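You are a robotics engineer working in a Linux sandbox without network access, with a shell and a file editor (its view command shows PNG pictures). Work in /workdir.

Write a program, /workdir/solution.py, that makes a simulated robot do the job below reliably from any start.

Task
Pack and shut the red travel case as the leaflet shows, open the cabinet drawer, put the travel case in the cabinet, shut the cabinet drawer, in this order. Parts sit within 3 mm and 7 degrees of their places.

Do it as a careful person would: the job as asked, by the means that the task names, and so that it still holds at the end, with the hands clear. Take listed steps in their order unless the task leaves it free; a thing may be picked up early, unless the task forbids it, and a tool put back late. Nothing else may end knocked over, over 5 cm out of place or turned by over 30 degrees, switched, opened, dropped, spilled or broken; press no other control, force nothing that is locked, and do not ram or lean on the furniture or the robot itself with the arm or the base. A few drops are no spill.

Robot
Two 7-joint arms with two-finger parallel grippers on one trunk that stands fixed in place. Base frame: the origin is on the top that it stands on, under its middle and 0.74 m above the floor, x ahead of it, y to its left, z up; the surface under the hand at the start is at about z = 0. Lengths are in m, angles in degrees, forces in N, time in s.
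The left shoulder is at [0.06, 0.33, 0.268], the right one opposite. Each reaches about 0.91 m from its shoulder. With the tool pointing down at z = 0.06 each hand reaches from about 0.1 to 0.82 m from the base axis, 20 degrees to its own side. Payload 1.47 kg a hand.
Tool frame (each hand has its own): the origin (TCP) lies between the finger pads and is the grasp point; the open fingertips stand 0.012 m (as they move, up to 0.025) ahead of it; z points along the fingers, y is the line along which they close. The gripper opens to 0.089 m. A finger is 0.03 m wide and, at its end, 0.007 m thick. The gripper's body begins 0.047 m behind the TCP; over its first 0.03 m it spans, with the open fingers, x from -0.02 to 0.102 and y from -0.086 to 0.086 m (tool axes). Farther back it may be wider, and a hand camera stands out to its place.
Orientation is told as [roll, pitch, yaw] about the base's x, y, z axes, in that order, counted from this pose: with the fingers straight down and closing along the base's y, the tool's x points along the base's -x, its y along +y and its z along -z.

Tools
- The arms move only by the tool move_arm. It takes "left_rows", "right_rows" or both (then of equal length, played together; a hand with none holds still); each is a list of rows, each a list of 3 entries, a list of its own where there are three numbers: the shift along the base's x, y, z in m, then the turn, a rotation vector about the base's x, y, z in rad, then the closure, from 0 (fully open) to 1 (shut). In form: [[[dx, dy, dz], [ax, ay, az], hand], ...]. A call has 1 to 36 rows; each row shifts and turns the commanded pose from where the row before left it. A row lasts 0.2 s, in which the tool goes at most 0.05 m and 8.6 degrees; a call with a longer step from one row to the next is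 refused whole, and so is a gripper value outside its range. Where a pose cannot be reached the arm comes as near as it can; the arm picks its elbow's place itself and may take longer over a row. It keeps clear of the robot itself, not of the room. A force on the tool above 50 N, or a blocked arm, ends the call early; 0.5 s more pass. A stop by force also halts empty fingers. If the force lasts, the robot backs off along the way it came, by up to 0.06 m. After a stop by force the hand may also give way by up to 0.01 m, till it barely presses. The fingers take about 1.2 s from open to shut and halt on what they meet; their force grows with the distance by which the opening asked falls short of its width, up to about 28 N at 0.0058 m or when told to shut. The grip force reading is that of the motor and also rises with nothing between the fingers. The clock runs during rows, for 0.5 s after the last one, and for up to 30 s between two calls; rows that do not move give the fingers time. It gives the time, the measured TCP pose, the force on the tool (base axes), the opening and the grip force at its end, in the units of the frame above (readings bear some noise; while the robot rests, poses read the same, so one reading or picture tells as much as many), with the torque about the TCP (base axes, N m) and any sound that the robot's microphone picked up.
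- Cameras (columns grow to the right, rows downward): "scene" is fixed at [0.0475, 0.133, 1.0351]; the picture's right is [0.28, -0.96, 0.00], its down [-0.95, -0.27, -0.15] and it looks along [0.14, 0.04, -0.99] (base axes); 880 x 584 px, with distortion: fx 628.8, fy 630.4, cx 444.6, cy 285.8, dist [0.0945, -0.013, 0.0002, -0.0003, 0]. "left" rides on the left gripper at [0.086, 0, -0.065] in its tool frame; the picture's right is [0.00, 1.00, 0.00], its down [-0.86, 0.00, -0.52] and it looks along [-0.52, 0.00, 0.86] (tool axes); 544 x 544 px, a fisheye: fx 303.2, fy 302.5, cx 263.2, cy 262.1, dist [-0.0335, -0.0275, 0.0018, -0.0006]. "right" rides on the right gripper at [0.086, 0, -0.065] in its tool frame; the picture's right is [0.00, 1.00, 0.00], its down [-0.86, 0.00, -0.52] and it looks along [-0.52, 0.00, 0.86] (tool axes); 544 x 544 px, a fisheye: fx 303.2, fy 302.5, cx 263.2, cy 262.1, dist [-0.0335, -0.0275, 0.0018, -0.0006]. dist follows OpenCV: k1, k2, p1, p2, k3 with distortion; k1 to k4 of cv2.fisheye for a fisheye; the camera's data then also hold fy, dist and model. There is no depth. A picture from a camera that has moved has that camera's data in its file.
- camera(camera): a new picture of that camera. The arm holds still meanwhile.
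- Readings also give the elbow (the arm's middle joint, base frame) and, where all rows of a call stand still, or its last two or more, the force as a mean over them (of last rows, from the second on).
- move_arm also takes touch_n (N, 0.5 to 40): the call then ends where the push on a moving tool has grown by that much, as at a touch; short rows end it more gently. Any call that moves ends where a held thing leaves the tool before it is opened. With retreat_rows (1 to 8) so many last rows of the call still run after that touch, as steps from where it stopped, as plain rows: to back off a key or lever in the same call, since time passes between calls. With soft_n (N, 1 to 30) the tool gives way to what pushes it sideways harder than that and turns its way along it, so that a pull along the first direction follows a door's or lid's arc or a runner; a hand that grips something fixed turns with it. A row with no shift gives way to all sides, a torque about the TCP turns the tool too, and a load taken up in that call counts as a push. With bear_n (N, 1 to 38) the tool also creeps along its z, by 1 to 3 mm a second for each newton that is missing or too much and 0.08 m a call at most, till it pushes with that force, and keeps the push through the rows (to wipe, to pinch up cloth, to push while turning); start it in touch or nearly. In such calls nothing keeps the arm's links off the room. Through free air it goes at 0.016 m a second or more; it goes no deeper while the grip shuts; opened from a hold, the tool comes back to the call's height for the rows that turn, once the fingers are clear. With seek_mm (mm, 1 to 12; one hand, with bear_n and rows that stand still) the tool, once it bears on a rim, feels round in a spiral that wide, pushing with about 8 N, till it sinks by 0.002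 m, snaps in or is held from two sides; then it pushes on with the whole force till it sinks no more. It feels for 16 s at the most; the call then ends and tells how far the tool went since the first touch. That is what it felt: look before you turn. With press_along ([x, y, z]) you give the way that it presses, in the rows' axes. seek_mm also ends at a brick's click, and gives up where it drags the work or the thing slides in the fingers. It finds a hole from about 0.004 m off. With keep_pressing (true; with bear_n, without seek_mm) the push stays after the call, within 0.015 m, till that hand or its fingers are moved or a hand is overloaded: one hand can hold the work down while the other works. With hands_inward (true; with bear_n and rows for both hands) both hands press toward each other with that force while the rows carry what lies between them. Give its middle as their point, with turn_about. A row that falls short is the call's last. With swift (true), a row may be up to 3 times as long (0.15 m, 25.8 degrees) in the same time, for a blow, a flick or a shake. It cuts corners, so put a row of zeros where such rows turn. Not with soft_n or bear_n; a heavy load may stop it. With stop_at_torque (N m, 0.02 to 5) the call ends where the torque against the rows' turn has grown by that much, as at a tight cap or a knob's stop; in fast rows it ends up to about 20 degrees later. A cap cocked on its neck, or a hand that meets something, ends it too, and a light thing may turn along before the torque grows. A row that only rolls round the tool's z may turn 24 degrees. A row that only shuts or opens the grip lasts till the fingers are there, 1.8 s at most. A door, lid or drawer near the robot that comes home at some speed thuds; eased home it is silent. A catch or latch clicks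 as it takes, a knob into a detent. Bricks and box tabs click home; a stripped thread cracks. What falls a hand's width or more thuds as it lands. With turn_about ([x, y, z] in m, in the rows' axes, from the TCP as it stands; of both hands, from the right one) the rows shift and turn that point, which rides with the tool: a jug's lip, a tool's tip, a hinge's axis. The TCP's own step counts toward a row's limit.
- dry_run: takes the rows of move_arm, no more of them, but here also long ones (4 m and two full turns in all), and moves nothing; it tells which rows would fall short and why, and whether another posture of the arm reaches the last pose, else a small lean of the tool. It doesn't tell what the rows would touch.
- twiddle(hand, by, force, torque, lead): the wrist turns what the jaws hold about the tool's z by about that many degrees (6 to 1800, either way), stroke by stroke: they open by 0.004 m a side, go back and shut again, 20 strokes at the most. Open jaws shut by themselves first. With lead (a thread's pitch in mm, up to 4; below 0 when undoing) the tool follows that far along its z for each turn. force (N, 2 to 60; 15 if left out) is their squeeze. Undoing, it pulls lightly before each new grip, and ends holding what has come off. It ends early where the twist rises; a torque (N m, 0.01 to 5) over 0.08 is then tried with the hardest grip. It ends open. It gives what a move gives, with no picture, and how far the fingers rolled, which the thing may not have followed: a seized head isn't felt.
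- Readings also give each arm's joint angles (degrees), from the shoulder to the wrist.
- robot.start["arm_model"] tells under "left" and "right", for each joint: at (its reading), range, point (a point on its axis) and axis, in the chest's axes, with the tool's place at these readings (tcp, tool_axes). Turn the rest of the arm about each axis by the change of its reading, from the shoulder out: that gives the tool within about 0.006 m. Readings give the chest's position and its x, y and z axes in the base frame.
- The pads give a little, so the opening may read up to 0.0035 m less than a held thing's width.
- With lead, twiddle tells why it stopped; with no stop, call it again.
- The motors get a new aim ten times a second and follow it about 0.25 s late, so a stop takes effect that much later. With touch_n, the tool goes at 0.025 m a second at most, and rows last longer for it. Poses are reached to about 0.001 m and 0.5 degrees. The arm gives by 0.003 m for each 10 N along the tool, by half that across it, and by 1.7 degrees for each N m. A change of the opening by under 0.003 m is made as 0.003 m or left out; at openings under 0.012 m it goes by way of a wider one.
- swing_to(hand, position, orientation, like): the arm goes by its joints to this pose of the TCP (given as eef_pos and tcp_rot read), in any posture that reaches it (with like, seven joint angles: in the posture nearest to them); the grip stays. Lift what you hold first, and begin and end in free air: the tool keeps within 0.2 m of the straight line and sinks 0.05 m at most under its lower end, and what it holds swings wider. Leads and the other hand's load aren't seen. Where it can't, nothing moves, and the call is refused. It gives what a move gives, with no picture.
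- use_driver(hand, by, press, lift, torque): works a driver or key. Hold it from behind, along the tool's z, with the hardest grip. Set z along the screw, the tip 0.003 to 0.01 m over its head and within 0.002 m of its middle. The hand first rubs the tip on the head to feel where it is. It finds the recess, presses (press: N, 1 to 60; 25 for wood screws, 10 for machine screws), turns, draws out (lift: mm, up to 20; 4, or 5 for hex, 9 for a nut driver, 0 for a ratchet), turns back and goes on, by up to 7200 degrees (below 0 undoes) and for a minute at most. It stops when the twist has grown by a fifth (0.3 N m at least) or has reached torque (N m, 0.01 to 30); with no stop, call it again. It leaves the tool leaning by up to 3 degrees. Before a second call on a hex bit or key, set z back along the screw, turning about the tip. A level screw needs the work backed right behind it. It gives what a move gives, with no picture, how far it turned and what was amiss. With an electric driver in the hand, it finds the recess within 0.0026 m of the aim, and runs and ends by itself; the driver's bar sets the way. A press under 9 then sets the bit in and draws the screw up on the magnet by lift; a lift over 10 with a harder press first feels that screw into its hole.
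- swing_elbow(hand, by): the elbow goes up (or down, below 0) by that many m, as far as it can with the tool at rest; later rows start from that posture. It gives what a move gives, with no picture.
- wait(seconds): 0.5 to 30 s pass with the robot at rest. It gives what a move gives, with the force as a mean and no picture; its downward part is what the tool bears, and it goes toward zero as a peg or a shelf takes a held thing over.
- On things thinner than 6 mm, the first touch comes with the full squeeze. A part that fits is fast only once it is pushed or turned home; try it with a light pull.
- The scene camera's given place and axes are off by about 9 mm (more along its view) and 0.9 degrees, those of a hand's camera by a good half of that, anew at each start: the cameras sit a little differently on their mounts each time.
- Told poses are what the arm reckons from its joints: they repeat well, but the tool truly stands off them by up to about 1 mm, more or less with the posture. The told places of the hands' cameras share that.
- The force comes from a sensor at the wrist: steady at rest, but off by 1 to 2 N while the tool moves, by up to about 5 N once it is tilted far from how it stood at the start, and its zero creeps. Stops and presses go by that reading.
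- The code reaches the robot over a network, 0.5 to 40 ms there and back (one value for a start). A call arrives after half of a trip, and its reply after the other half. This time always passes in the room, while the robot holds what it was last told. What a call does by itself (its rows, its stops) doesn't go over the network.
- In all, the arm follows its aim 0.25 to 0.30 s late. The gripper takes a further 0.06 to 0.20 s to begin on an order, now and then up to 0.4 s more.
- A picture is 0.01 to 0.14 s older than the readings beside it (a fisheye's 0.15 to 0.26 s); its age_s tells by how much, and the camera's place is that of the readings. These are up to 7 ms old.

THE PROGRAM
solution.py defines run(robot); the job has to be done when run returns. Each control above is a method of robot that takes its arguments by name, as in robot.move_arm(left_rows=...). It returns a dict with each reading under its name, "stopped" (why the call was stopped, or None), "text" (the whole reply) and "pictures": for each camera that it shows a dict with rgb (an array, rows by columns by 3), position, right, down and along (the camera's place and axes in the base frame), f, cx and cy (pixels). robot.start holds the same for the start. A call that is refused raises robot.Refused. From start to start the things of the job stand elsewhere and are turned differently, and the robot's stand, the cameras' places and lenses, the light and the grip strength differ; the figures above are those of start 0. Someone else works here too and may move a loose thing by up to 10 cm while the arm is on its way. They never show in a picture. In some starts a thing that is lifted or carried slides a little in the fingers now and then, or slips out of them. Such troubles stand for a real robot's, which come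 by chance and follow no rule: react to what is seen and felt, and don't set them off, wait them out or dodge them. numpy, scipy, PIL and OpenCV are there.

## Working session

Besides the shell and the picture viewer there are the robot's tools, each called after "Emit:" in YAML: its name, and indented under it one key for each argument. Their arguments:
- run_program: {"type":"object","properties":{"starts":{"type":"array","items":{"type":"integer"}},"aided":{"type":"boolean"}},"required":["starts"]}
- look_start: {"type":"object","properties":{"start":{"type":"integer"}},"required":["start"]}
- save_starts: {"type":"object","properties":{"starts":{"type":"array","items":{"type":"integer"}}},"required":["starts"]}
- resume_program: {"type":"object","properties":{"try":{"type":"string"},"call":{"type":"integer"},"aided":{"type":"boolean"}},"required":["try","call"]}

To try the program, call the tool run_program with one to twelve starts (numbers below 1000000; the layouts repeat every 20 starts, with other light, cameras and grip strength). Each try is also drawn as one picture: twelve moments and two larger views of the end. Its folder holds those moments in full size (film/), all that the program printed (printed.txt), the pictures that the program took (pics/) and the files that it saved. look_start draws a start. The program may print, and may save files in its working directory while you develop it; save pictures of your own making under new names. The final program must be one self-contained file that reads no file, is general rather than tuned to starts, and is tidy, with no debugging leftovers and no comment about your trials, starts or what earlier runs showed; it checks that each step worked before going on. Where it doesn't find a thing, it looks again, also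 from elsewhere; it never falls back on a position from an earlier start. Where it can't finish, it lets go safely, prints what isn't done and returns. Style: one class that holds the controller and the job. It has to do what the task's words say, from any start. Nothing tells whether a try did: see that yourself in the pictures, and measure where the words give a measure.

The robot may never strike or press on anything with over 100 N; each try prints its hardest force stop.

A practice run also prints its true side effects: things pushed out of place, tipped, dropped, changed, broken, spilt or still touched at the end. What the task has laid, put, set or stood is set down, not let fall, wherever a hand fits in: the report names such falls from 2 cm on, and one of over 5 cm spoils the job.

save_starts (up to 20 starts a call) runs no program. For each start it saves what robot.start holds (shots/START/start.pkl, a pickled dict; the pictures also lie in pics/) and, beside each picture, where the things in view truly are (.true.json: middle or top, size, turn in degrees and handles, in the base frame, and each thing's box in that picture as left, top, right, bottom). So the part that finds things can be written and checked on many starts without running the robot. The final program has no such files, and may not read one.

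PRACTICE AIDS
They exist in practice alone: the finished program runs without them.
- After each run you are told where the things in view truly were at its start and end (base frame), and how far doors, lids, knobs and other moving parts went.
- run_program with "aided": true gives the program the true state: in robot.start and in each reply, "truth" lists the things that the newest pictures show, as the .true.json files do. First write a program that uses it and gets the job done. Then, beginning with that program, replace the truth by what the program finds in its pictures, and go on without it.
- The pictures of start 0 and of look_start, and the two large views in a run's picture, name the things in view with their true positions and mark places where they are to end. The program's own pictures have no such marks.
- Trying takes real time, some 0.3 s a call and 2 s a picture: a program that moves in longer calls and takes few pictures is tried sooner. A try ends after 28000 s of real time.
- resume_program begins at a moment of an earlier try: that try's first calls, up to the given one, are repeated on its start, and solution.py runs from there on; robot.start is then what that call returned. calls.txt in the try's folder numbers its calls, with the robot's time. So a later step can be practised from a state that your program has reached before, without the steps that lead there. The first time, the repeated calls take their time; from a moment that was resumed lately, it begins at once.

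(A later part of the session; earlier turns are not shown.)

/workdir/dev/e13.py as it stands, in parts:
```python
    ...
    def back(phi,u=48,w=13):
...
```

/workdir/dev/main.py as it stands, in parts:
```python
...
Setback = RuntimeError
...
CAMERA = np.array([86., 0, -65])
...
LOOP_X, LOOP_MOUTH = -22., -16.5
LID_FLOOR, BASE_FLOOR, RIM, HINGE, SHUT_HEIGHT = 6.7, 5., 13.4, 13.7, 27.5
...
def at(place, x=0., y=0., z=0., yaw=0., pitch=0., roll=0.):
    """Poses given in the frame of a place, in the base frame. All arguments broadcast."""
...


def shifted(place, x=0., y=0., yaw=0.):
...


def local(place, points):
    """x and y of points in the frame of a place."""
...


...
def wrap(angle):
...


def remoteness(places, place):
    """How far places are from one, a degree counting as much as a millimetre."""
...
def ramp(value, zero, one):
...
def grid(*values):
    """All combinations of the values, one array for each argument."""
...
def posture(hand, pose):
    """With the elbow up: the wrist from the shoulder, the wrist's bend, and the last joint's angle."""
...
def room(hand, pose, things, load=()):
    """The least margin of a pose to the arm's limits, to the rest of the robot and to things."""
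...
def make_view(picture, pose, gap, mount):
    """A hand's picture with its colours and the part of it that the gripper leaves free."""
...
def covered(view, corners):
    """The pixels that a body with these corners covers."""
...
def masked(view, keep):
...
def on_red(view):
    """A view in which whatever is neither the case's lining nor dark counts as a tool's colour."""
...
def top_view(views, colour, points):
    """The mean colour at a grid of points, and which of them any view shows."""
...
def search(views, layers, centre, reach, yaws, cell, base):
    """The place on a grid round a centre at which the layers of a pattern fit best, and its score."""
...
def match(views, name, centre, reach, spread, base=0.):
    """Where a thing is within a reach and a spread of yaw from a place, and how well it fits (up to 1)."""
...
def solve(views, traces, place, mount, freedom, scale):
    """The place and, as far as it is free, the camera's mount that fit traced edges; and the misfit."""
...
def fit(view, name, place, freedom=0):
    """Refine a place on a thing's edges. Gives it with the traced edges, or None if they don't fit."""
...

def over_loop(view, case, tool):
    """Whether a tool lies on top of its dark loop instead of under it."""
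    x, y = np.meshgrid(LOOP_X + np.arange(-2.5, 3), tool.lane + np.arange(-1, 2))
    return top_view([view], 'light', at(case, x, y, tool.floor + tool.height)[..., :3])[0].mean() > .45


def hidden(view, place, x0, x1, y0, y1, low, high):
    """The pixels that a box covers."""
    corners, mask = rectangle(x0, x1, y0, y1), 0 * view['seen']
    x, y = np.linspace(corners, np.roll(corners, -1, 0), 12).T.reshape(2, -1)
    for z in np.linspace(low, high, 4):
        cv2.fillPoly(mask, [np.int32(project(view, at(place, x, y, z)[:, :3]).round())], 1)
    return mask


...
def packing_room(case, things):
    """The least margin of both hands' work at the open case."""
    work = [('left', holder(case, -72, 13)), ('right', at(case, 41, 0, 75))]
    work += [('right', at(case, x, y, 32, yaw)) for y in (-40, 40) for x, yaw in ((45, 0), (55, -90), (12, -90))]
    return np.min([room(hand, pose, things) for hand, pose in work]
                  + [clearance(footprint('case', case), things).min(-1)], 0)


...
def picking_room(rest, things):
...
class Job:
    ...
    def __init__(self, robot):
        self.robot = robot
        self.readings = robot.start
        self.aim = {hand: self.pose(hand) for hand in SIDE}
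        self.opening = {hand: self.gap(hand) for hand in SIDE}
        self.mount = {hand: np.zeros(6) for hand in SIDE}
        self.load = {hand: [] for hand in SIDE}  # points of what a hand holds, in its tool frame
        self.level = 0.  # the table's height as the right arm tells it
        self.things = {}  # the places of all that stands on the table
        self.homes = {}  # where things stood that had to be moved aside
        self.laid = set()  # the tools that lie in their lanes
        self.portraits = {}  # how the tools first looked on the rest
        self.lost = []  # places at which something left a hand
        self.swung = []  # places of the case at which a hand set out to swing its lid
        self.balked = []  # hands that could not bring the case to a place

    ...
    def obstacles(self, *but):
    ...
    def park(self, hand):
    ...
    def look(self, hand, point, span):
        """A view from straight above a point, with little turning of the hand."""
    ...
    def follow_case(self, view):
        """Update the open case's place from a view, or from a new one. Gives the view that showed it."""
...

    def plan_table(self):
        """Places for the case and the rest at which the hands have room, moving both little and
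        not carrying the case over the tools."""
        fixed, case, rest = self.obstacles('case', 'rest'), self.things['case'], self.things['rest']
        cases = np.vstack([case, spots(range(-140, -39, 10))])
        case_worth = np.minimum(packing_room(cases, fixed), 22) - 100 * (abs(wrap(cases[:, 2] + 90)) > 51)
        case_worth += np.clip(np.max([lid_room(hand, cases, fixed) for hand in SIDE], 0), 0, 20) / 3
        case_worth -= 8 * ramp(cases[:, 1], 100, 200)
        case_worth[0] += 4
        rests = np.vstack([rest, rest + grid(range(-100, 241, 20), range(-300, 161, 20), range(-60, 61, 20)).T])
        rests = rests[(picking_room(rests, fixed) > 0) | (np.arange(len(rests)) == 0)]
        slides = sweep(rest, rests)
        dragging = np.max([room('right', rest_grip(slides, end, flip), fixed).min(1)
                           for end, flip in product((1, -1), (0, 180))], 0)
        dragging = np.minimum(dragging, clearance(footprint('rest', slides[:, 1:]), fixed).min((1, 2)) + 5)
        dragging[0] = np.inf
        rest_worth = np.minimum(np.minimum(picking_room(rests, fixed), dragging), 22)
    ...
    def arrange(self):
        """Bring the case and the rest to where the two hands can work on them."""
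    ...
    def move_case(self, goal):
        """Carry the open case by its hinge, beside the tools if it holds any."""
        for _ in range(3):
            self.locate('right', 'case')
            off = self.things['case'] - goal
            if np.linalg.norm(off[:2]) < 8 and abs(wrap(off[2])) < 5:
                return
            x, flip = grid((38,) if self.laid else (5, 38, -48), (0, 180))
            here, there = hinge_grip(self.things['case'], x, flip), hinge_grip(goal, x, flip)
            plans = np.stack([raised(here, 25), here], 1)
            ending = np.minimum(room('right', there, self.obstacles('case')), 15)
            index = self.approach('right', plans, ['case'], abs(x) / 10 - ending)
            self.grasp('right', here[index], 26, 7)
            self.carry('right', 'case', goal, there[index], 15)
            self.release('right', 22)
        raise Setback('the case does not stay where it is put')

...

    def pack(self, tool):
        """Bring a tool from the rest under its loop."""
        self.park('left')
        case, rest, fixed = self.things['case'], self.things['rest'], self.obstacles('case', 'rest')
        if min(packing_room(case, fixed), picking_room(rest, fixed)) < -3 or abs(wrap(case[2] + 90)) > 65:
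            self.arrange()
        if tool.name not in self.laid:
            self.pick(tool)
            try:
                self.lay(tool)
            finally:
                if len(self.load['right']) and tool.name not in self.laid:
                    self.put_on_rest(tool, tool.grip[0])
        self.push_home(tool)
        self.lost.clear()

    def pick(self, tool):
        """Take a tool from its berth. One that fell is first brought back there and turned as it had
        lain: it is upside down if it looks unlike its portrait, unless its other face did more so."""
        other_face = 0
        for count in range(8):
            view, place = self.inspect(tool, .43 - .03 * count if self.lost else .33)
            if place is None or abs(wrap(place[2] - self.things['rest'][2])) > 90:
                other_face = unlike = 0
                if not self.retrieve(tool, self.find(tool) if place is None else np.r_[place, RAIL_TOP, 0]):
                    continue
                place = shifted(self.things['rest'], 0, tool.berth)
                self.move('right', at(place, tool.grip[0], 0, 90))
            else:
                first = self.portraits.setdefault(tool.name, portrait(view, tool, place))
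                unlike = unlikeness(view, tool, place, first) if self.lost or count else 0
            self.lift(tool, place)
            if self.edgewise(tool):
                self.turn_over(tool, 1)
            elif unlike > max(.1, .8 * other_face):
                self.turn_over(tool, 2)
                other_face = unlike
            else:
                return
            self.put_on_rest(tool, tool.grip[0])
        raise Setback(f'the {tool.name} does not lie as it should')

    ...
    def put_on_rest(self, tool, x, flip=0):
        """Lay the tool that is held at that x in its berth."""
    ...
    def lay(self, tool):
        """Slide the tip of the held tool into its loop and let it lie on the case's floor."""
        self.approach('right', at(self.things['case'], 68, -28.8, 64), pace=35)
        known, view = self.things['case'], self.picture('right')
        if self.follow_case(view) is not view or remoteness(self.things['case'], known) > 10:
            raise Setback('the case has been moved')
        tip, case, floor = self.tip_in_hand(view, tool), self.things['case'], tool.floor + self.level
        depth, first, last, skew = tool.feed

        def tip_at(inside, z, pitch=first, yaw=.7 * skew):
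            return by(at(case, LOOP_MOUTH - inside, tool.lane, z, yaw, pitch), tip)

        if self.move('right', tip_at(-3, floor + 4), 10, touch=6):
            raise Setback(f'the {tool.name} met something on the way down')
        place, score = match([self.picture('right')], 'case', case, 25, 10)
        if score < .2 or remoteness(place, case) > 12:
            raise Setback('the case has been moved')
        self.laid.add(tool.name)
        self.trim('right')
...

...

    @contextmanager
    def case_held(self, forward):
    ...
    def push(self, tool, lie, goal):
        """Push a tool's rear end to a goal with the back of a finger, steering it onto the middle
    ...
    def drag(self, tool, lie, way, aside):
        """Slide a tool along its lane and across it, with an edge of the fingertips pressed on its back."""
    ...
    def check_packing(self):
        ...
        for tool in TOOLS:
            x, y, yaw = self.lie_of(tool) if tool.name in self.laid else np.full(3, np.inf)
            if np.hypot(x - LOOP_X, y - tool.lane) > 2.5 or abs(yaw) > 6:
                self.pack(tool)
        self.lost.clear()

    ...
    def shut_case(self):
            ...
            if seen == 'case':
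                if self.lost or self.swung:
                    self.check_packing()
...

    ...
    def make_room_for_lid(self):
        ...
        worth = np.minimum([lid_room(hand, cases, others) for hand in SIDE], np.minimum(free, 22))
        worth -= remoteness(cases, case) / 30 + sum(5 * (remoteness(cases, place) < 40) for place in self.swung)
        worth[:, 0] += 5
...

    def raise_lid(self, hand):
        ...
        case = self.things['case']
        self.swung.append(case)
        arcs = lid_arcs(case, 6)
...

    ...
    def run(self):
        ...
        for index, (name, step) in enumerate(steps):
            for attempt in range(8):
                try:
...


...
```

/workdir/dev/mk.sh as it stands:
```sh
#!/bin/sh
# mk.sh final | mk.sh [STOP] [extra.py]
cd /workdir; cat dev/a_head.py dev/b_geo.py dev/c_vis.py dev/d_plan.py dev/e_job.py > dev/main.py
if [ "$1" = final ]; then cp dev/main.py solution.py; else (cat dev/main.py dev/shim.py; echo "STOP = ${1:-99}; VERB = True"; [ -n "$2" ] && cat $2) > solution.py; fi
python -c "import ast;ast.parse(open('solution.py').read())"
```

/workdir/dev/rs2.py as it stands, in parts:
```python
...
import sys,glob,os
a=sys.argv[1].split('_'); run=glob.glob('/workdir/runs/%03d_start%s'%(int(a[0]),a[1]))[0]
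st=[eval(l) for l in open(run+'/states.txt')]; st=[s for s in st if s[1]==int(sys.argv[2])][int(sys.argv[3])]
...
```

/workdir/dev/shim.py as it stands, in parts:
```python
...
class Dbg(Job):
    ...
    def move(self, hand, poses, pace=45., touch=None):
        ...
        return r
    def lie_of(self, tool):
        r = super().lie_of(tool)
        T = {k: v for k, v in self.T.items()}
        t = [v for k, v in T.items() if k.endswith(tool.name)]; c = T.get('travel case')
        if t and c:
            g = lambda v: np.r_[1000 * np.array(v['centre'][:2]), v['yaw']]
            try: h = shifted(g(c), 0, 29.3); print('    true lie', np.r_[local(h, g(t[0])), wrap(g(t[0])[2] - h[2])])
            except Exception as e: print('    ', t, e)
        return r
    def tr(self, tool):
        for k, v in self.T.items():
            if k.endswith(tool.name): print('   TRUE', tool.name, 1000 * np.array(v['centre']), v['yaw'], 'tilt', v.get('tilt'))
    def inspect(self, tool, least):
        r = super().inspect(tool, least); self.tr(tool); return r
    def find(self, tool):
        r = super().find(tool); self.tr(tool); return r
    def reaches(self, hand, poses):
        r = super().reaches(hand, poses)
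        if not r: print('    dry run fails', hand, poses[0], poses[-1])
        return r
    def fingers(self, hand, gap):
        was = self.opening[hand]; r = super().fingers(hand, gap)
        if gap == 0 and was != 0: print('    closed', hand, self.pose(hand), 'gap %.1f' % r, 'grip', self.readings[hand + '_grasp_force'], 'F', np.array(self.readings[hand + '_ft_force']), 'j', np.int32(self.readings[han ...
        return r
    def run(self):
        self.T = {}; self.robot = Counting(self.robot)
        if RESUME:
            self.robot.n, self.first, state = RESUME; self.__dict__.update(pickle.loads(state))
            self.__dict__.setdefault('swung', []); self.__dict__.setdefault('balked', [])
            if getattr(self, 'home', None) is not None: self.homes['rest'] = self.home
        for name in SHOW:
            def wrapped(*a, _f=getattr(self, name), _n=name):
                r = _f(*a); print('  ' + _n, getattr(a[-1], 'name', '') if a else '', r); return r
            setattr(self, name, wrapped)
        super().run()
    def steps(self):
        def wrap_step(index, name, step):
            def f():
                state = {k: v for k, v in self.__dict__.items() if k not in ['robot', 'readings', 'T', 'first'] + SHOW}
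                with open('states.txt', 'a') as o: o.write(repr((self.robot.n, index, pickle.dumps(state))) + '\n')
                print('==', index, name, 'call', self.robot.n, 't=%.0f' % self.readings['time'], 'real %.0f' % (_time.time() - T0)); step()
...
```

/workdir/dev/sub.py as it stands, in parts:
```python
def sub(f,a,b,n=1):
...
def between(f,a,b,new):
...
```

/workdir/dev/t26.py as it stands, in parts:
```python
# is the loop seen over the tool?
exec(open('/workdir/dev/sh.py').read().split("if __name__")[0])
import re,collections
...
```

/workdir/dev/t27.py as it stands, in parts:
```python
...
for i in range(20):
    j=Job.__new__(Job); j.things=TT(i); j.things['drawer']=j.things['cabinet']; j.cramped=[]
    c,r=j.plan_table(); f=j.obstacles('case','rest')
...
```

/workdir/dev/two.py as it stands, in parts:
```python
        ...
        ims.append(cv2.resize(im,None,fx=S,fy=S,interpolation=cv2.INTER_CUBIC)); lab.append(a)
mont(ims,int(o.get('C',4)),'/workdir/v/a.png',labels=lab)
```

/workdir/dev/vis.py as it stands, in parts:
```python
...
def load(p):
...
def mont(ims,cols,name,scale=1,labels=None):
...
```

View /workdir/runs/100_start211/film.png

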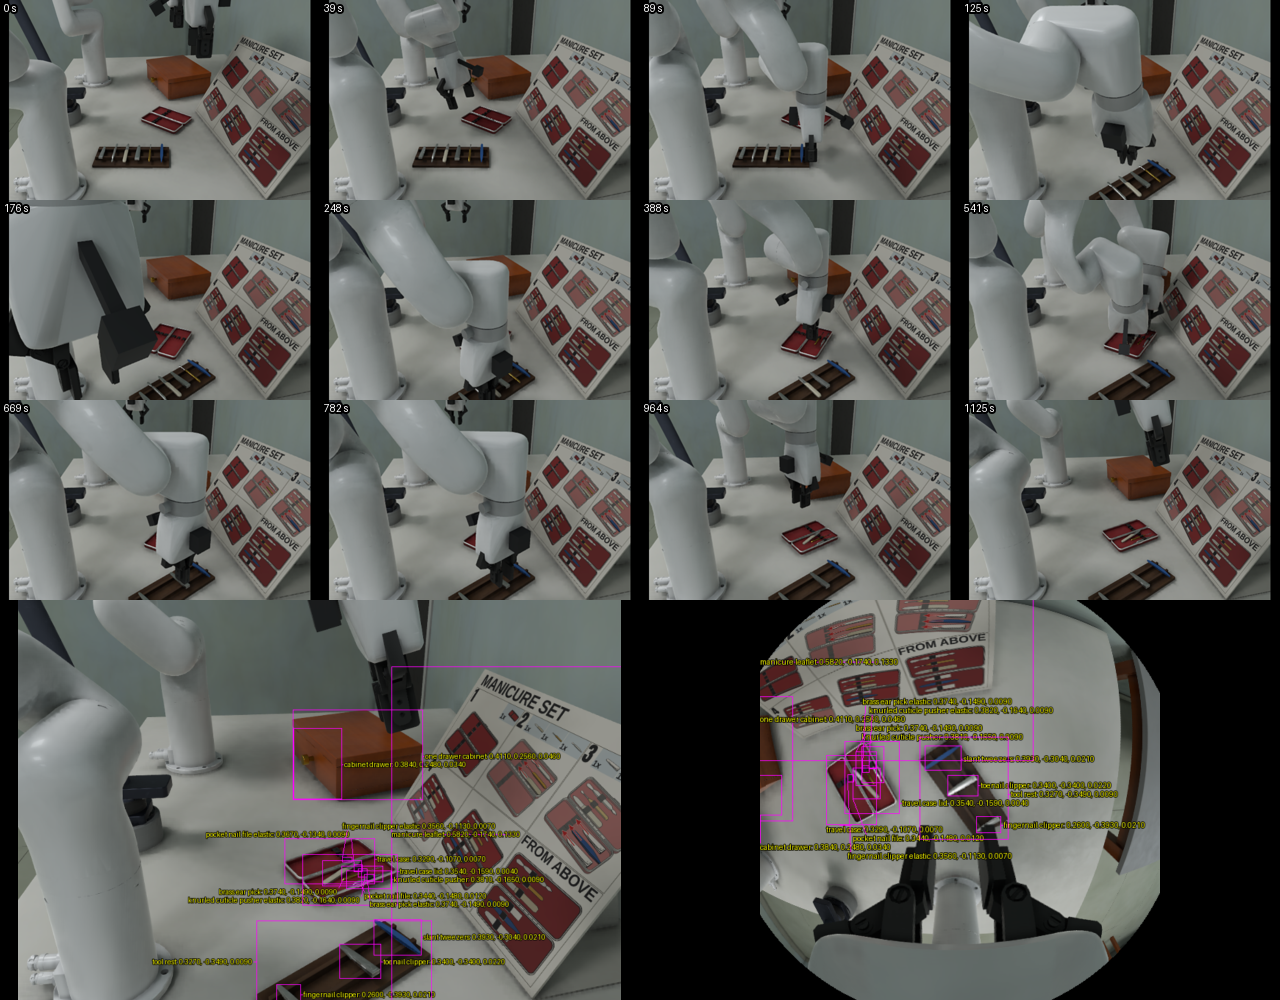

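```bash
cd /workdir && cat dev/vis.py | sed -n 1,43p | grep -n "def mont" -A8; cat > dev/mp.py <<'E'
# mp.py RUN_START n.. [S=scale] [crop=x0,y0,x1,y1] [C=columns]: montage of a run's own pictures -> v/a.png
import sys,glob,cv2,numpy as np
sys.path.insert(0,'/workdir/dev'); from vis import mont
a=sys.argv[1].split('_'); d=glob.glob('/workdir/runs/%03d_start%s'%(int(a[0]),a[1]))[0]
o=dict(x.split('=') for x in sys.argv[2:] if '=' in x); ims=[]
for n in [x for x in sys.argv[2:] if '=' not in x]:
    f=glob.glob(d+'/pics/%03d_*.png'%int(n))[0]; im=cv2.imread(f)[...,::-1]
    x0,y0,x1,y1=map(int,o.get('crop','0,0,544,544').split(',')); s=float(o.get('S',1))
    im=cv2.resize(im[y0:y1,x0:x1],None,fx=s,fy=s,interpolation=cv2.INTER_CUBIC if s>1 else cv2.INTER_AREA).copy()
    cv2.putText(im,n,(3,18),0,.6,(255,255,0),2); ims.append(im)
mont(ims,int(o.get('C',4)),'/workdir/v/a.png')
E
python dev/mp.py 100_211 319 328 340 354 360 364 399 437 478 515 710 729 S=.8 crop=60,20,480,420
```

```text
4:def mont(ims,cols,name,scale=1,labels=None):
5-    ims=[im if im.ndim==3 else np.dstack([im]*3) for im in ims]
6-    H=max(i.shape[0] for i in ims); W=max(i.shape[1] for i in ims)
7-    out=[]
8-    for k,im in enumerate(ims):
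9-        o=np.zeros((H,W,3),np.uint8); o[:im.shape[0],:im.shape[1]]=np.clip(im,0,255)
10-        if scale!=1: o=cv2.resize(o,None,fx=scale,fy=scale,interpolation=cv2.INTER_CUBIC if scale>1 else cv2.INTER_AREA)
11-        if labels: cv2.putText(o,str(labels[k]),(3,14),0,0.5,(255,255,0),1)
12-        out.append(o)
```

View /workdir/v/a.png

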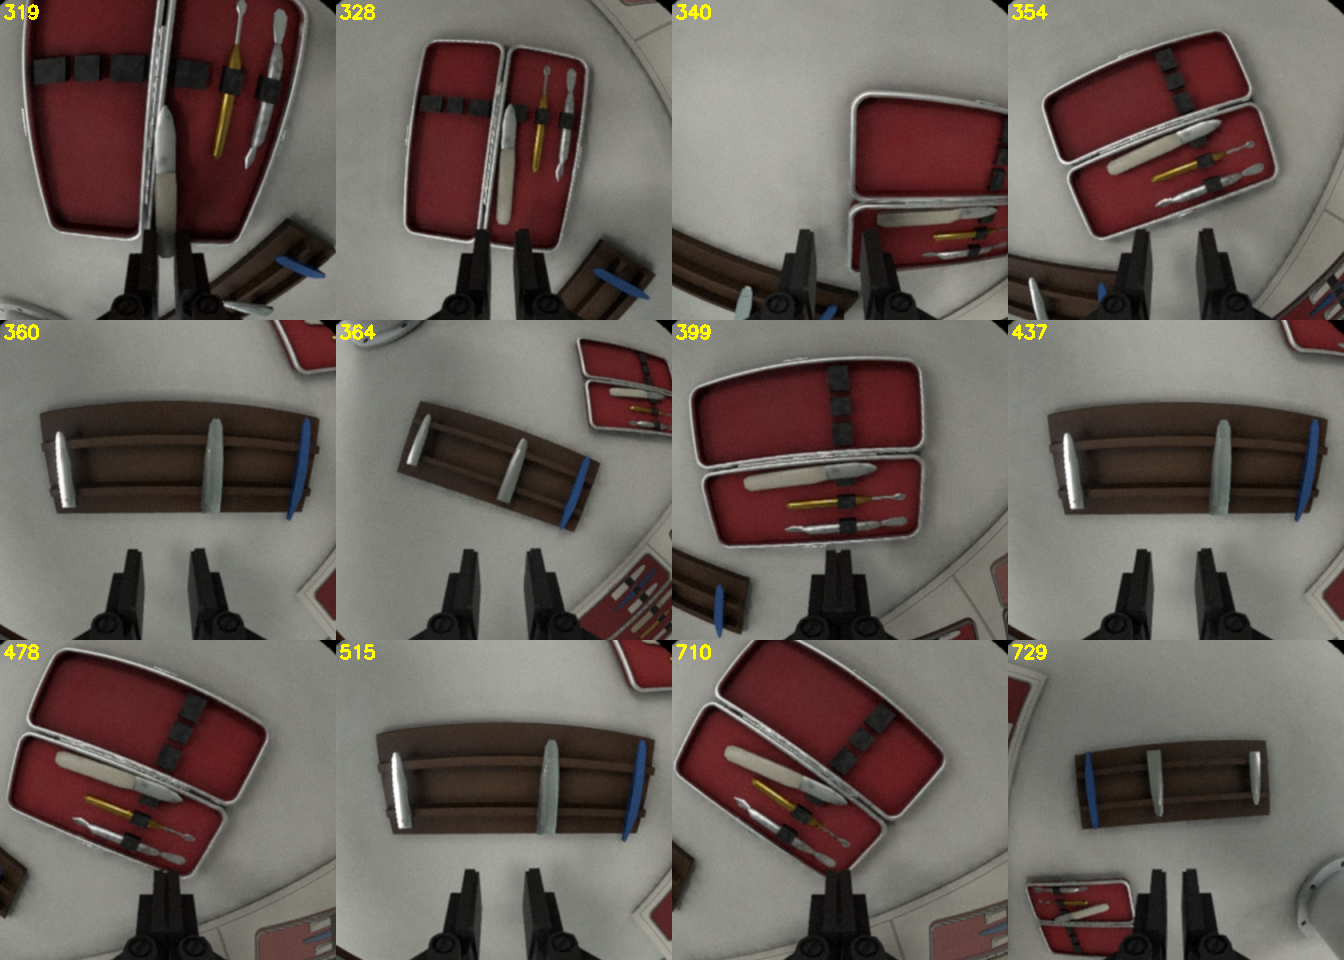

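```bash
cd /workdir && python dev/mp.py 100_211 305 316 319 328 354 399 S=1.5 crop=130,70,430,370 C=3
```

```text
(no output)
```

View /workdir/v/a.png

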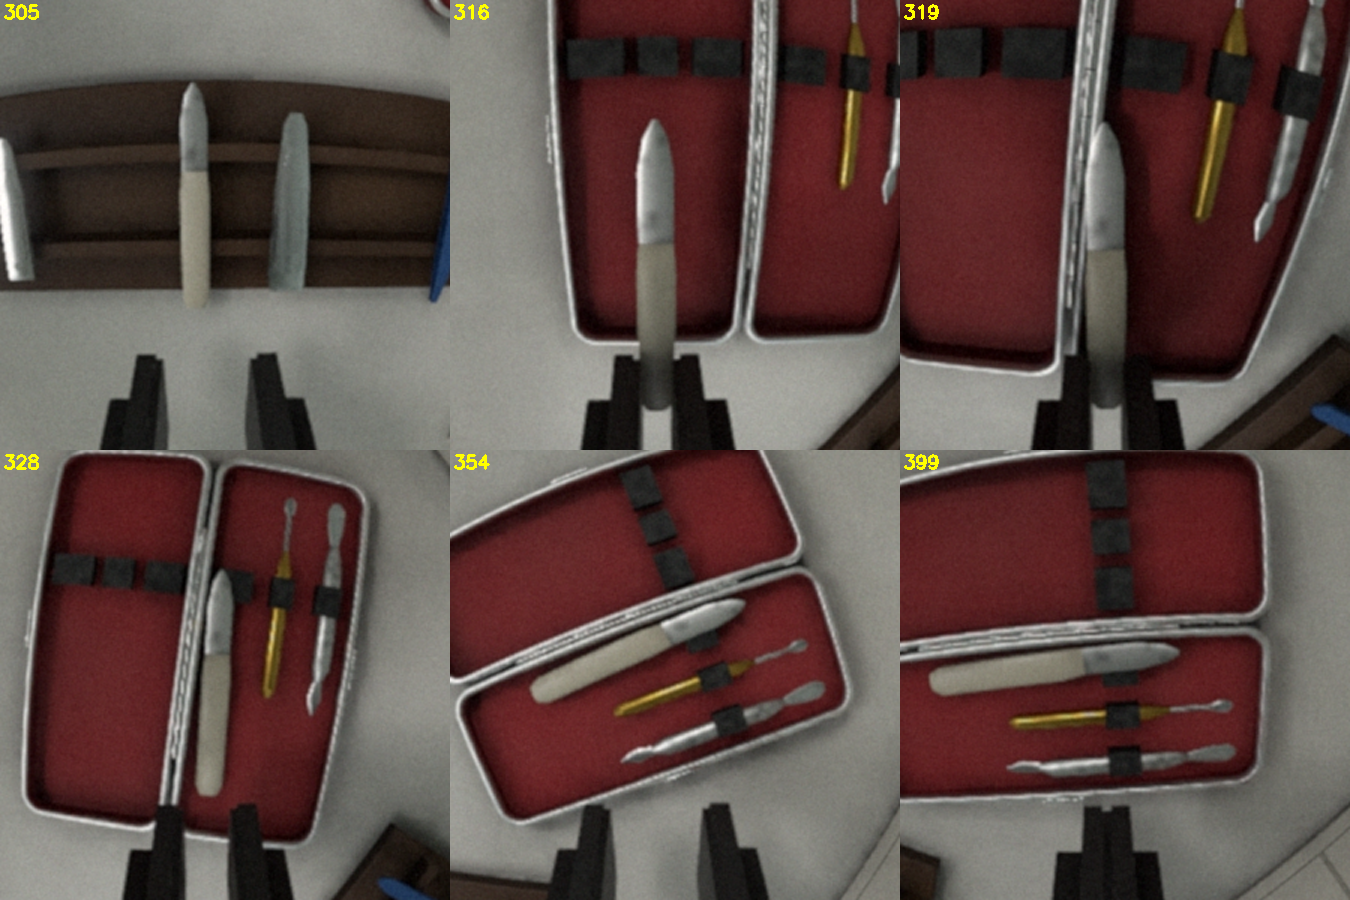

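```bash
cd /workdir && cat runs/100_start211/pics/316_right.json; cat > dev/t28.py <<'E'
exec(open('dev/t1.py').read())
import json,glob
def P(run,n,gap=20,mount=np.zeros(6)):
    f=glob.glob('runs/%s/pics/%03d_*.png'%(run,n))[0]; d=json.load(open(f[:-4]+'.json')); d['rgb']=cv2.imread(f)[...,::-1].copy()
    C=np.array([[0,1,0],[-.857,0,-.515],[-.515,0,.857]]); F=np.array([d['right'],d['down'],d['along']]); R=F.T@C
    p=1000*np.array(d['position'])-R@CAMERA; e=Rotation.from_matrix(R*[-1,1,-1]).as_euler('ZYX',degrees=True)
    v=make_view(d,np.r_[p,e],gap,mount); v['pose']=np.r_[p,e]; return v
def calib(run,ns,near):
    vs=[P(run,n,88) for n in ns]; tr=[]
    for v in vs:
        pl=match([v],'case',near,40,60)[0]; pl,t=fit(v,'case',pl,1); tr.append(t)
    return solve(vs,tr,pl,np.zeros(6),1,.5)
E
cat > /tmp/a.py <<'E'
exec(open('dev/t28.py').read())
run='100_start211'
near=match([P(run,18,88)],'case',np.array([330.,-50,-90]),250,180)[0]
pl,m,e=calib(run,[23,28,33,38,45,50],near); print(pl,m,e)
for n in (274,285,298,316,319,328,340,354,368,399,478,710):
    v=P(run,n,20,m); a,s=match([v],'case',np.array([330.,-160,-120]),60,60); f=fit(v,'case',a)
    c=f[0] if f else a
    print(n,v['pose'],a,round(s,2),f and (f[0],len(f[1][0])),'hand in case',np.array(local(c,v['pose'])))
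E
python /tmp/a.py
```

```text
{"position": [0.3174, -0.1289, 0.1277], "right": [0.8715, -0.4903, 0.001], "down": [-0.4196, -0.7447, 0.5189], "along": [-0.2536, -0.4527, -0.8548], "f": 303.2, "cx": 263.2, "cy": 262.1, "fy": 302.5, "dist": [-0.0335, -0.0275, 0.0018, -0.0006], "model": "fisheye", "age_s": 0.226}[341.08 -39.08 -40.9 ] [-1.24 -1.15 -6.63  0.45 -0.12  0.44] 0.21070341195706788
274 [ 329.65 -224.06   70.95 -119.77   17.88    0.28] [ 332.23 -160.13 -120.  ] 0.82 (array([ 332.41, -160.3 , -119.52]), 103) hand in case [56.85 29.02]
285 [ 329.19 -217.03   46.17  -29.52    0.02    0.13] [ 333.1  -160.63 -119.  ] 0.71 (array([ 331.84, -161.26, -119.95]), 99) hand in case [49.65 25.55]
298 [ 400.58 -216.33   70.95  -49.7    17.79   -0.05] [ 333.1  -160.63 -120.  ] 0.9 (array([ 332.67, -160.7 , -119.56]), 128) hand in case [14.89 86.52]
316 [ 275.16 -204.12   63.1  -119.36   -0.26    0.06] [ 333.1  -160.63 -120.  ] 0.77 (array([ 332.52, -160.64, -119.63]), 118) hand in case [ 66.15 -28.35]
319 [ 317.8  -222.26   44.5  -116.04   -7.57   -0.02] [ 341.03 -162.9  -122.  ] 0.74 (array([ 340.6 , -163.95, -122.32]), 84) hand in case [61.46 11.9 ]
328 [ 321.19 -217.87   70.76 -114.48   17.6    -0.09] [ 342.16 -158.94 -122.5 ] 0.71 (array([ 342.11, -158.93, -122.75]), 107) hand in case [60.89 14.29]
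340 [ 321.1  -234.85   46.42  -32.87   -0.27   -0.11] [ 343.03 -159.44 -122.5 ] 0.61 (array([ 341.9 , -159.81, -122.67]), 104) hand in case [74.39 23.  ]
354 [ 393.24 -209.68   70.33  -52.42   17.71    0.39] [ 343.03 -159.44 -122.5 ] 0.76 (array([ 342.42, -159.42, -122.79]), 121) hand in case [14.73 69.95]
368 [ 338.36 -389.47   89.93  -56.43    0.06   -0.15] [ 343.53 -158.57 -123.  ] 0.1 None hand in case [196.46 121.43]
399 [ 398.64 -177.96   65.31  -36.41    5.98    0.09] [ 343.03 -159.44 -122.5 ] 0.77 (array([ 342.36, -159.32, -122.75]), 121) hand in case [-14.76  57.41]
478 [ 406.4  -147.1    65.74  -16.12    5.81    0.11] [ 337.29 -151.09 -130.  ] 0.77 (array([ 337.01, -151.16, -130.83]), 121) hand in case [-48.44  49.85]
710 [ 416.44 -148.2    65.89  -16.45    5.92    0.12] [ 343.78 -148.51 -145.  ] 0.78 (array([ 343.48, -148.4 , -144.9 ]), 119) hand in case [-59.8   41.79]
```

```bash
cd /workdir && cat > /tmp/a.py <<'E'
import glob,re,numpy as np,collections
np.set_printoptions(precision=1,suppress=True,linewidth=200)
D=collections.defaultdict(list)
for f in sorted(glob.glob('runs/*/log.txt')):
    if int(f.split('/')[1][:3])<88: continue
    L=open(f).read().split('\n')
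    for i,l in enumerate(L):
        if l.startswith('  tip_in_hand'):
            name=' '.join(l.split('[')[0].split()[1:])
            seg=L[i+1:i+6]
            for k,m in enumerate(seg):
                if m.startswith('    match case') and any(s.startswith('  pic') for s in seg[:k]):
                    d=[float(x) for x in re.search(r' d \[(.*?)\] (\S+)',m).group(1).split()]; D[name].append(d+[float(m.split()[-1])]); 
                    if abs(d[1])>3 or abs(d[0])>5: print(f,name,d)
                    break
for k,v in D.items():
    v=np.array(v); print(k,len(v),'min',v.min(0),'max',v.max(0))
E
python /tmp/a.py
```

```text
runs/088_start120/log.txt toenail clipper [-36.0, 5.4, -4.0]
runs/088_start122/log.txt tweezers [-36.0, -5.8, -2.0]
runs/088_start123/log.txt toenail clipper [19.4, 29.1, -10.0]
runs/088_start124/log.txt fingernail clipper [34.0, -5.4, 0.0]
runs/088_start125/log.txt fingernail clipper [-26.2, -40.8, 45.0]
runs/088_start126/log.txt fingernail clipper [-35.7, 5.2, 7.5]
cuticle pusher 45 min [-1.   0.   0.   0.8] max [0.  0.  0.  0.9]
ear pick 27 min [-2.   0.   0.   0.7] max [-0.   1.   0.   0.8]
nail file 26 min [-1.   0.   0.   0.7] max [-0.   1.   0.   0.8]
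fingernail clipper 30 min [-35.7 -40.8   0.   -0.1] max [34.   5.2 45.   0.6]
toenail clipper 27 min [-36.   -1.  -10.   -0.2] max [19.4 29.1  0.   0.6]
tweezers 26 min [-36.   -5.8  -2.    0.4] max [-0.  -0.   0.   0.5]
```

```bash
cd /workdir && cat dev/sub.py && cat dev/x_belief2.py && python - <<'E'
exec(open('dev/sub.py').read())
sub('e', """        self.swung = []  # places of the case at which a hand set out to swing its lid
""", """        self.tried = []  # places of the case at which the work on it has been taken up in vain
""")
sub('e', """        case_worth -= 8 * ramp(cases[:, 1], 100, 200)
""", """        case_worth -= 8 * ramp(cases[:, 1], 100, 200) + 5 * self.tries_near(cases)
""")
sub('e', """    def plan_table(self):
""", """    def tries_near(self, cases):
        return sum(remoteness(cases, place) < 40 for place in self.tried)

    def plan_table(self):
""")
sub('e', "grid((38,) if self.laid else (5, 38, -48), (0, 180))", "grid((38,) if len(self.laid) > 2 else (5, 38, -48), (0, 180))")
between('e', '    def pack(self, tool):', '    def pick(self, tool):', '''    def pack(self, tool):
        """Bring a tool from the rest under its loop. If room is short or that fails again and
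        again, the case is moved, but not before a stray tool is out of the way."""
        self.park('left')
        case, rest, fixed = self.things['case'], self.things['rest'], self.obstacles('case', 'rest')
        cramped = min(packing_room(case, fixed), picking_room(rest, fixed)) < -3 or abs(wrap(case[2] + 90)) > 65
        if cramped or self.tries_near(case) > 2:
            if self.lost and tool.name not in self.laid and picking_room(rest, fixed) > -3:
                self.pick(tool)
                self.put_on_rest(tool, tool.grip[0])
            self.arrange()
        self.tried.append(self.things['case'])
        if tool.name not in self.laid:
            self.pick(tool)
            try:
                self.lay(tool)
            finally:
                if len(self.load['right']) and tool.name not in self.laid:
                    self.put_on_rest(tool, tool.grip[0])
        self.push_home(tool)
        self.lost, self.tried = [], []

''')
sub('e', "if self.move('right', tip_at(-3, floor + 4), 10, touch=6):", "if self.move('right', [tip_at(-3, RIM + 7), tip_at(-3, floor + 4)], 10, touch=6):")
sub('e', "remoteness(place, case) > 12:", "remoteness(place, case) > 4.5:")
between('e', '    def lie_of(self, tool):', '    @contextmanager', '''    def lie_of(self, tool):
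        """Look where a tool lies in or near its lane, in the case's frame, and whether on top of its loop."""
        view = self.follow_case(self.look('right', at(self.things['case'], -5, tool.lane, 10)[:3], 150))
        case = self.things['case']
        lining = at(case, *grid(np.linspace(-66, 66, 5), np.sign(tool.lane) * np.array([4, 53.5]), [RIM]))
        loop = at(case, *grid((-27.5, -16), tool.lane + np.array([-9, 9]), (tool.floor, tool.floor + tool.height + 2)))
        inside = masked(on_red(view), covered(view, lining[:, :3]) * (1 - covered(view, loop[:, :3])))
        place, score = match([inside], tool.name, shifted(case, 0, tool.lane), (34, 5), 10, tool.floor)
        if score < .2:
            self.count_as_stray(tool)
        lie = np.r_[local(case, place), wrap(place[2] - case[2])]
        return lie, over_loop(view, case, tool, lie)

    def count_as_stray(self, tool):
        self.laid.remove(tool.name)
        self.lost.append(shifted(self.things['case'], -5, tool.lane))
        raise Setback(f'the {tool.name} is not in its lane')

    def push_home(self, tool):
        """Push a laid tool through its loop till it is seen to be in its place. The pushes aim
        a little short, since a tool is hard to bring back."""
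        goal, before = LOOP_X + tool.heel[0], np.inf
        for count in range(12):
            lie, riding = self.lie_of(tool)
            (tip_x, tip_y, _), (heel_x, heel_y, _) = shifted(lie, np.array([-tool.length / 2, tool.heel[0]]))
            if riding:
                if count > 6:
                    self.count_as_stray(tool)
                self.drag(tool._replace(floor=tool.floor + 2), lie, LOOP_MOUTH + 2 - tip_x, tool.lane - heel_y)
                continue
            left, skewed = lie[0] - LOOP_X, abs(lie[2]) > 4.6
            if left < 1.1 + .15 * count and np.hypot(left, lie[1] - tool.lane) < 1.85 + .07 * count and not skewed:
                return
            if abs(left) < 6 and (count and left < 0 or abs(before - left) < 2):
                goal -= left - .7
            before = left
            if tip_x > LOOP_MOUTH - 2 and abs(tip_y - tool.lane) > 3:
                self.drag(tool, lie, 2 if heel_x < 50 else 0, tool.lane - tip_y)
            elif left < 3 * skewed or heel_x > 58:
                self.drag(tool, lie, 1.5 + 3 * skewed - left if left < 3 else -15, tool.lane - heel_y)
            else:
                self.push(tool, lie, goal)
        raise Setback(f'the {tool.name} does not go into its place')

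''')
sub('e', """            x, y, yaw = self.lie_of(tool) if tool.name in self.laid else np.full(3, np.inf)
            if np.hypot(x - LOOP_X, y - tool.lane) > 2.5 or abs(yaw) > 6:
""", """            (x, y, yaw), amiss = self.lie_of(tool) if tool.name in self.laid else (np.zeros(3), True)
            if amiss or np.hypot(x - LOOP_X, y - tool.lane) > 2.5 or abs(yaw) > 6:
""")
sub('e', "if self.lost or self.swung:", "if self.lost or self.tried:")
sub('e', "remoteness(cases, case) / 30 + sum(5 * (remoteness(cases, place) < 40) for place in self.swung)", "remoteness(cases, case) / 30 + 5 * self.tries_near(cases)")
sub('e', "self.swung.append(case)", "self.tried.append(case)")
sub('e', "for attempt in range(8):", "for attempt in range(10):")
between('c', 'def over_loop(', 'def hidden(', '''def over_loop(view, case, tool, lie):
    """Whether a tool that lies so in the case is on top of its dark loop instead of under it."""
    middle = np.clip(lie[1] + (LOOP_X - lie[0]) * np.tan(np.radians(lie[2])) - tool.lane, -4.5, 4.5) + tool.lane
    x, y = np.meshgrid(LOOP_X + np.arange(-2.5, 3), middle + np.arange(-1, 2))
    return top_view([view], 'light', at(case, x, y, tool.floor + tool.height)[..., :3])[0].mean() > .45


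''')
sub('d', """    return np.min([room(hand, pose, things) for hand, pose in work]
""", """    folded = np.linalg.norm(posture(*work[0])[0], axis=-1) - 165
    return np.min([room(hand, pose, things) for hand, pose in work] + [folded]
""")
E
sed -i "s/self.__dict__.setdefault('swung', \[\])/self.__dict__.setdefault('tried', [])/" dev/shim.py; python dev/t27.py | sed -n '1p;5p;20p'
```

```text
def sub(f,a,b,n=1):
    f='/workdir/dev/'+{'a':'a_head','b':'b_geo','c':'c_vis','d':'d_plan','e':'e_job'}.get(f,f)+'.py'
    s=open(f).read(); assert a in s,(f,a); assert n==0 or s.count(a)==1,('many',f,a); open(f,'w').write(s.replace(a,b))
def between(f,a,b,new):
    f='/workdir/dev/'+{'a':'a_head','b':'b_geo','c':'c_vis','d':'d_plan','e':'e_job'}.get(f,f)+'.py'
    s=open(f).read(); i=s.index(a); j=s.index(b,i+1) if b else len(s); open(f,'w').write(s[:i]+new+s[j:])

# shifts the program's belief right after a look, as if the thing had been moved while the arm was on its way
import random
def _hook(name, key):
    f=getattr(Dbg,name)
    def g(self,*a):
        r=f(self,*a)
        if not hasattr(Dbg,'rng'):
            Dbg.rng=random.Random(int(self.robot.start['pictures']['scene']['rgb'].sum())); Dbg.cnt={}
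            Dbg.when={('locate',Dbg.rng.randint(2,9)),("view_of_case",2*Dbg.rng.randint(1,6)-1),("inspect",Dbg.rng.randint(1,9)),('lie_of',Dbg.rng.randint(1,12)),
                      Dbg.rng.choice([('read_drawer',Dbg.rng.randint(1,6)),('sight_shut_case',1),('sight_case',2)])}
        Dbg.cnt[name]=Dbg.cnt.get(name,0)+1
        if (name,Dbg.cnt[name]) in Dbg.when:
            k=key(a,r); rng=Dbg.rng
            if k in self.things:
                an=rng.uniform(0,6.28); rr=rng.uniform(30,100); d=np.array([rr*np.cos(an),rr*np.sin(an),rng.uniform(-10,10)])
                if k=='cabinet':
                    out=self.out(); self.things['drawer']=shifted(self.things[k]+d,0,-out)
                self.things[k]=self.things[k]+d; print('belief',name,Dbg.cnt[name],k,d)
                if name=='inspect' and r[1] is not None:
                    self.portraits.setdefault(a[0].name, portrait(r[0], a[0], r[1])); Dbg.skip=True
                    r=(r[0],r[1]+d)
        return r
    setattr(Dbg,name,g)
_u2=unlikeness
def unlikeness(*a):
    if getattr(Dbg,'skip',0): Dbg.skip=False; return 0
    return _u2(*a)
for n,k in dict(locate=lambda a,r:a[1],inspect=lambda a,r:'rest',view_of_case=lambda a,r:'case',lie_of=lambda a,r:'case',read_drawer=lambda a,r:'cabinet',sight_shut_case=lambda a,r:'shut case',sight_case=lambda a,r:r).items(): _hook(n,k)Traceback (most recent call last):
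  File "/workdir/dev/t27.py", line 5, in <module>
    c,r=j.plan_table(); f=j.obstacles('case','rest')
        ~~~~~~~~~~~~^^
  File "<string>", line 1048, in plan_table
  File "<string>", line 1039, in tries_near
AttributeError: 'Job' object has no attribute 'tried'. Did you mean: 'trim'?
```

```bash
cd /workdir && sed -i 's/j.cramped=\[\]/j.tried=[]/' dev/t27.py && python dev/t27.py | cut -c1-60 && python - <<'E'
exec(open('dev/sub.py').read())
sub('shim', """        r = super().lie_of(tool)
""", """        r = super().lie_of(tool)
""")
E
cat > dev/x_ride.py <<'E'

# lays each tool on top of its loop, some of them off their lane
_lay = Dbg.lay
def lay(self, tool):
    import random
    rng = random.Random(int(self.robot.start['pictures']['scene']['rgb'].sum()) + len(self.laid))
    done = Dbg.__dict__.get('done') or set(); Dbg.done = done
    if tool.name not in done:
        done.add(tool.name); off = rng.choice([0, 3, -3]); print('  RIDE', tool.name, off)
        tool = tool._replace(floor=tool.floor + 6.5, lane=tool.lane + off, feed=(max(tool.feed[0], 9), *tool.feed[1:]))
    _lay(self, tool)
Dbg.lay = lay
E
dev/mk.sh 12 dev/x_ride.py; grep -n "lie_of" dev/t17.py dev/t23.py | head
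```

```text
0 case [ 270.   80. -120.] pack 38 room low/over/away [38. 3
1 case [ 370.  -20. -140.] pack 25 room low/over/away [25. 2
2 case [ 350.  -20. -140.] pack 23 room low/over/away [23. 2
3 case [ 350.   20. -140.] pack 29 room low/over/away [29. 3
4 case [310.  80. -80.] pack 14 room low/over/away [16. 17. 
5 case [ 370.  -40. -140.] pack 27 room low/over/away [27. 2
6 case [ 350. -140. -140.] pack 39 room low/over/away [57. 6
7 case [ 190.  -60. -110.] pack 23 room low/over/away [23. 2
8 case [ 270.   40. -130.] pack 28 room low/over/away [28. 2
9 case [ 310. -140. -120.] pack 31 room low/over/away [31. 3
10 case [ 190.  -60. -110.] pack 23 room low/over/away [23. 
11 case [ 330. -160. -120.] pack 26 room low/over/away [26. 
12 case [ 350. -120. -140.] pack 27 room low/over/away [27. 
13 case [ 350.  -20. -140.] pack 42 room low/over/away [42. 
14 case [ 370.  -80. -140.] pack 42 room low/over/away [78. 
15 case [ 370.  -20. -140.] pack 19 room low/over/away [19. 
16 case [ 370. -180. -120.] pack 22 room low/over/away [22. 
17 case [ 390. -220. -140.] pack 32 room low/over/away [32. 
18 case [ 250. -100. -140.] pack 23 room low/over/away [24. 
19 case [ 230.   60. -110.] pack 27 room low/over/away [32. 
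[265. 182.  85. -88. -25.   0.] (array([125., -51.,  43.]), 
dev/t17.py:12:        m=re.match(r'  lie_of (.*) \[(.*)\]',l)
```

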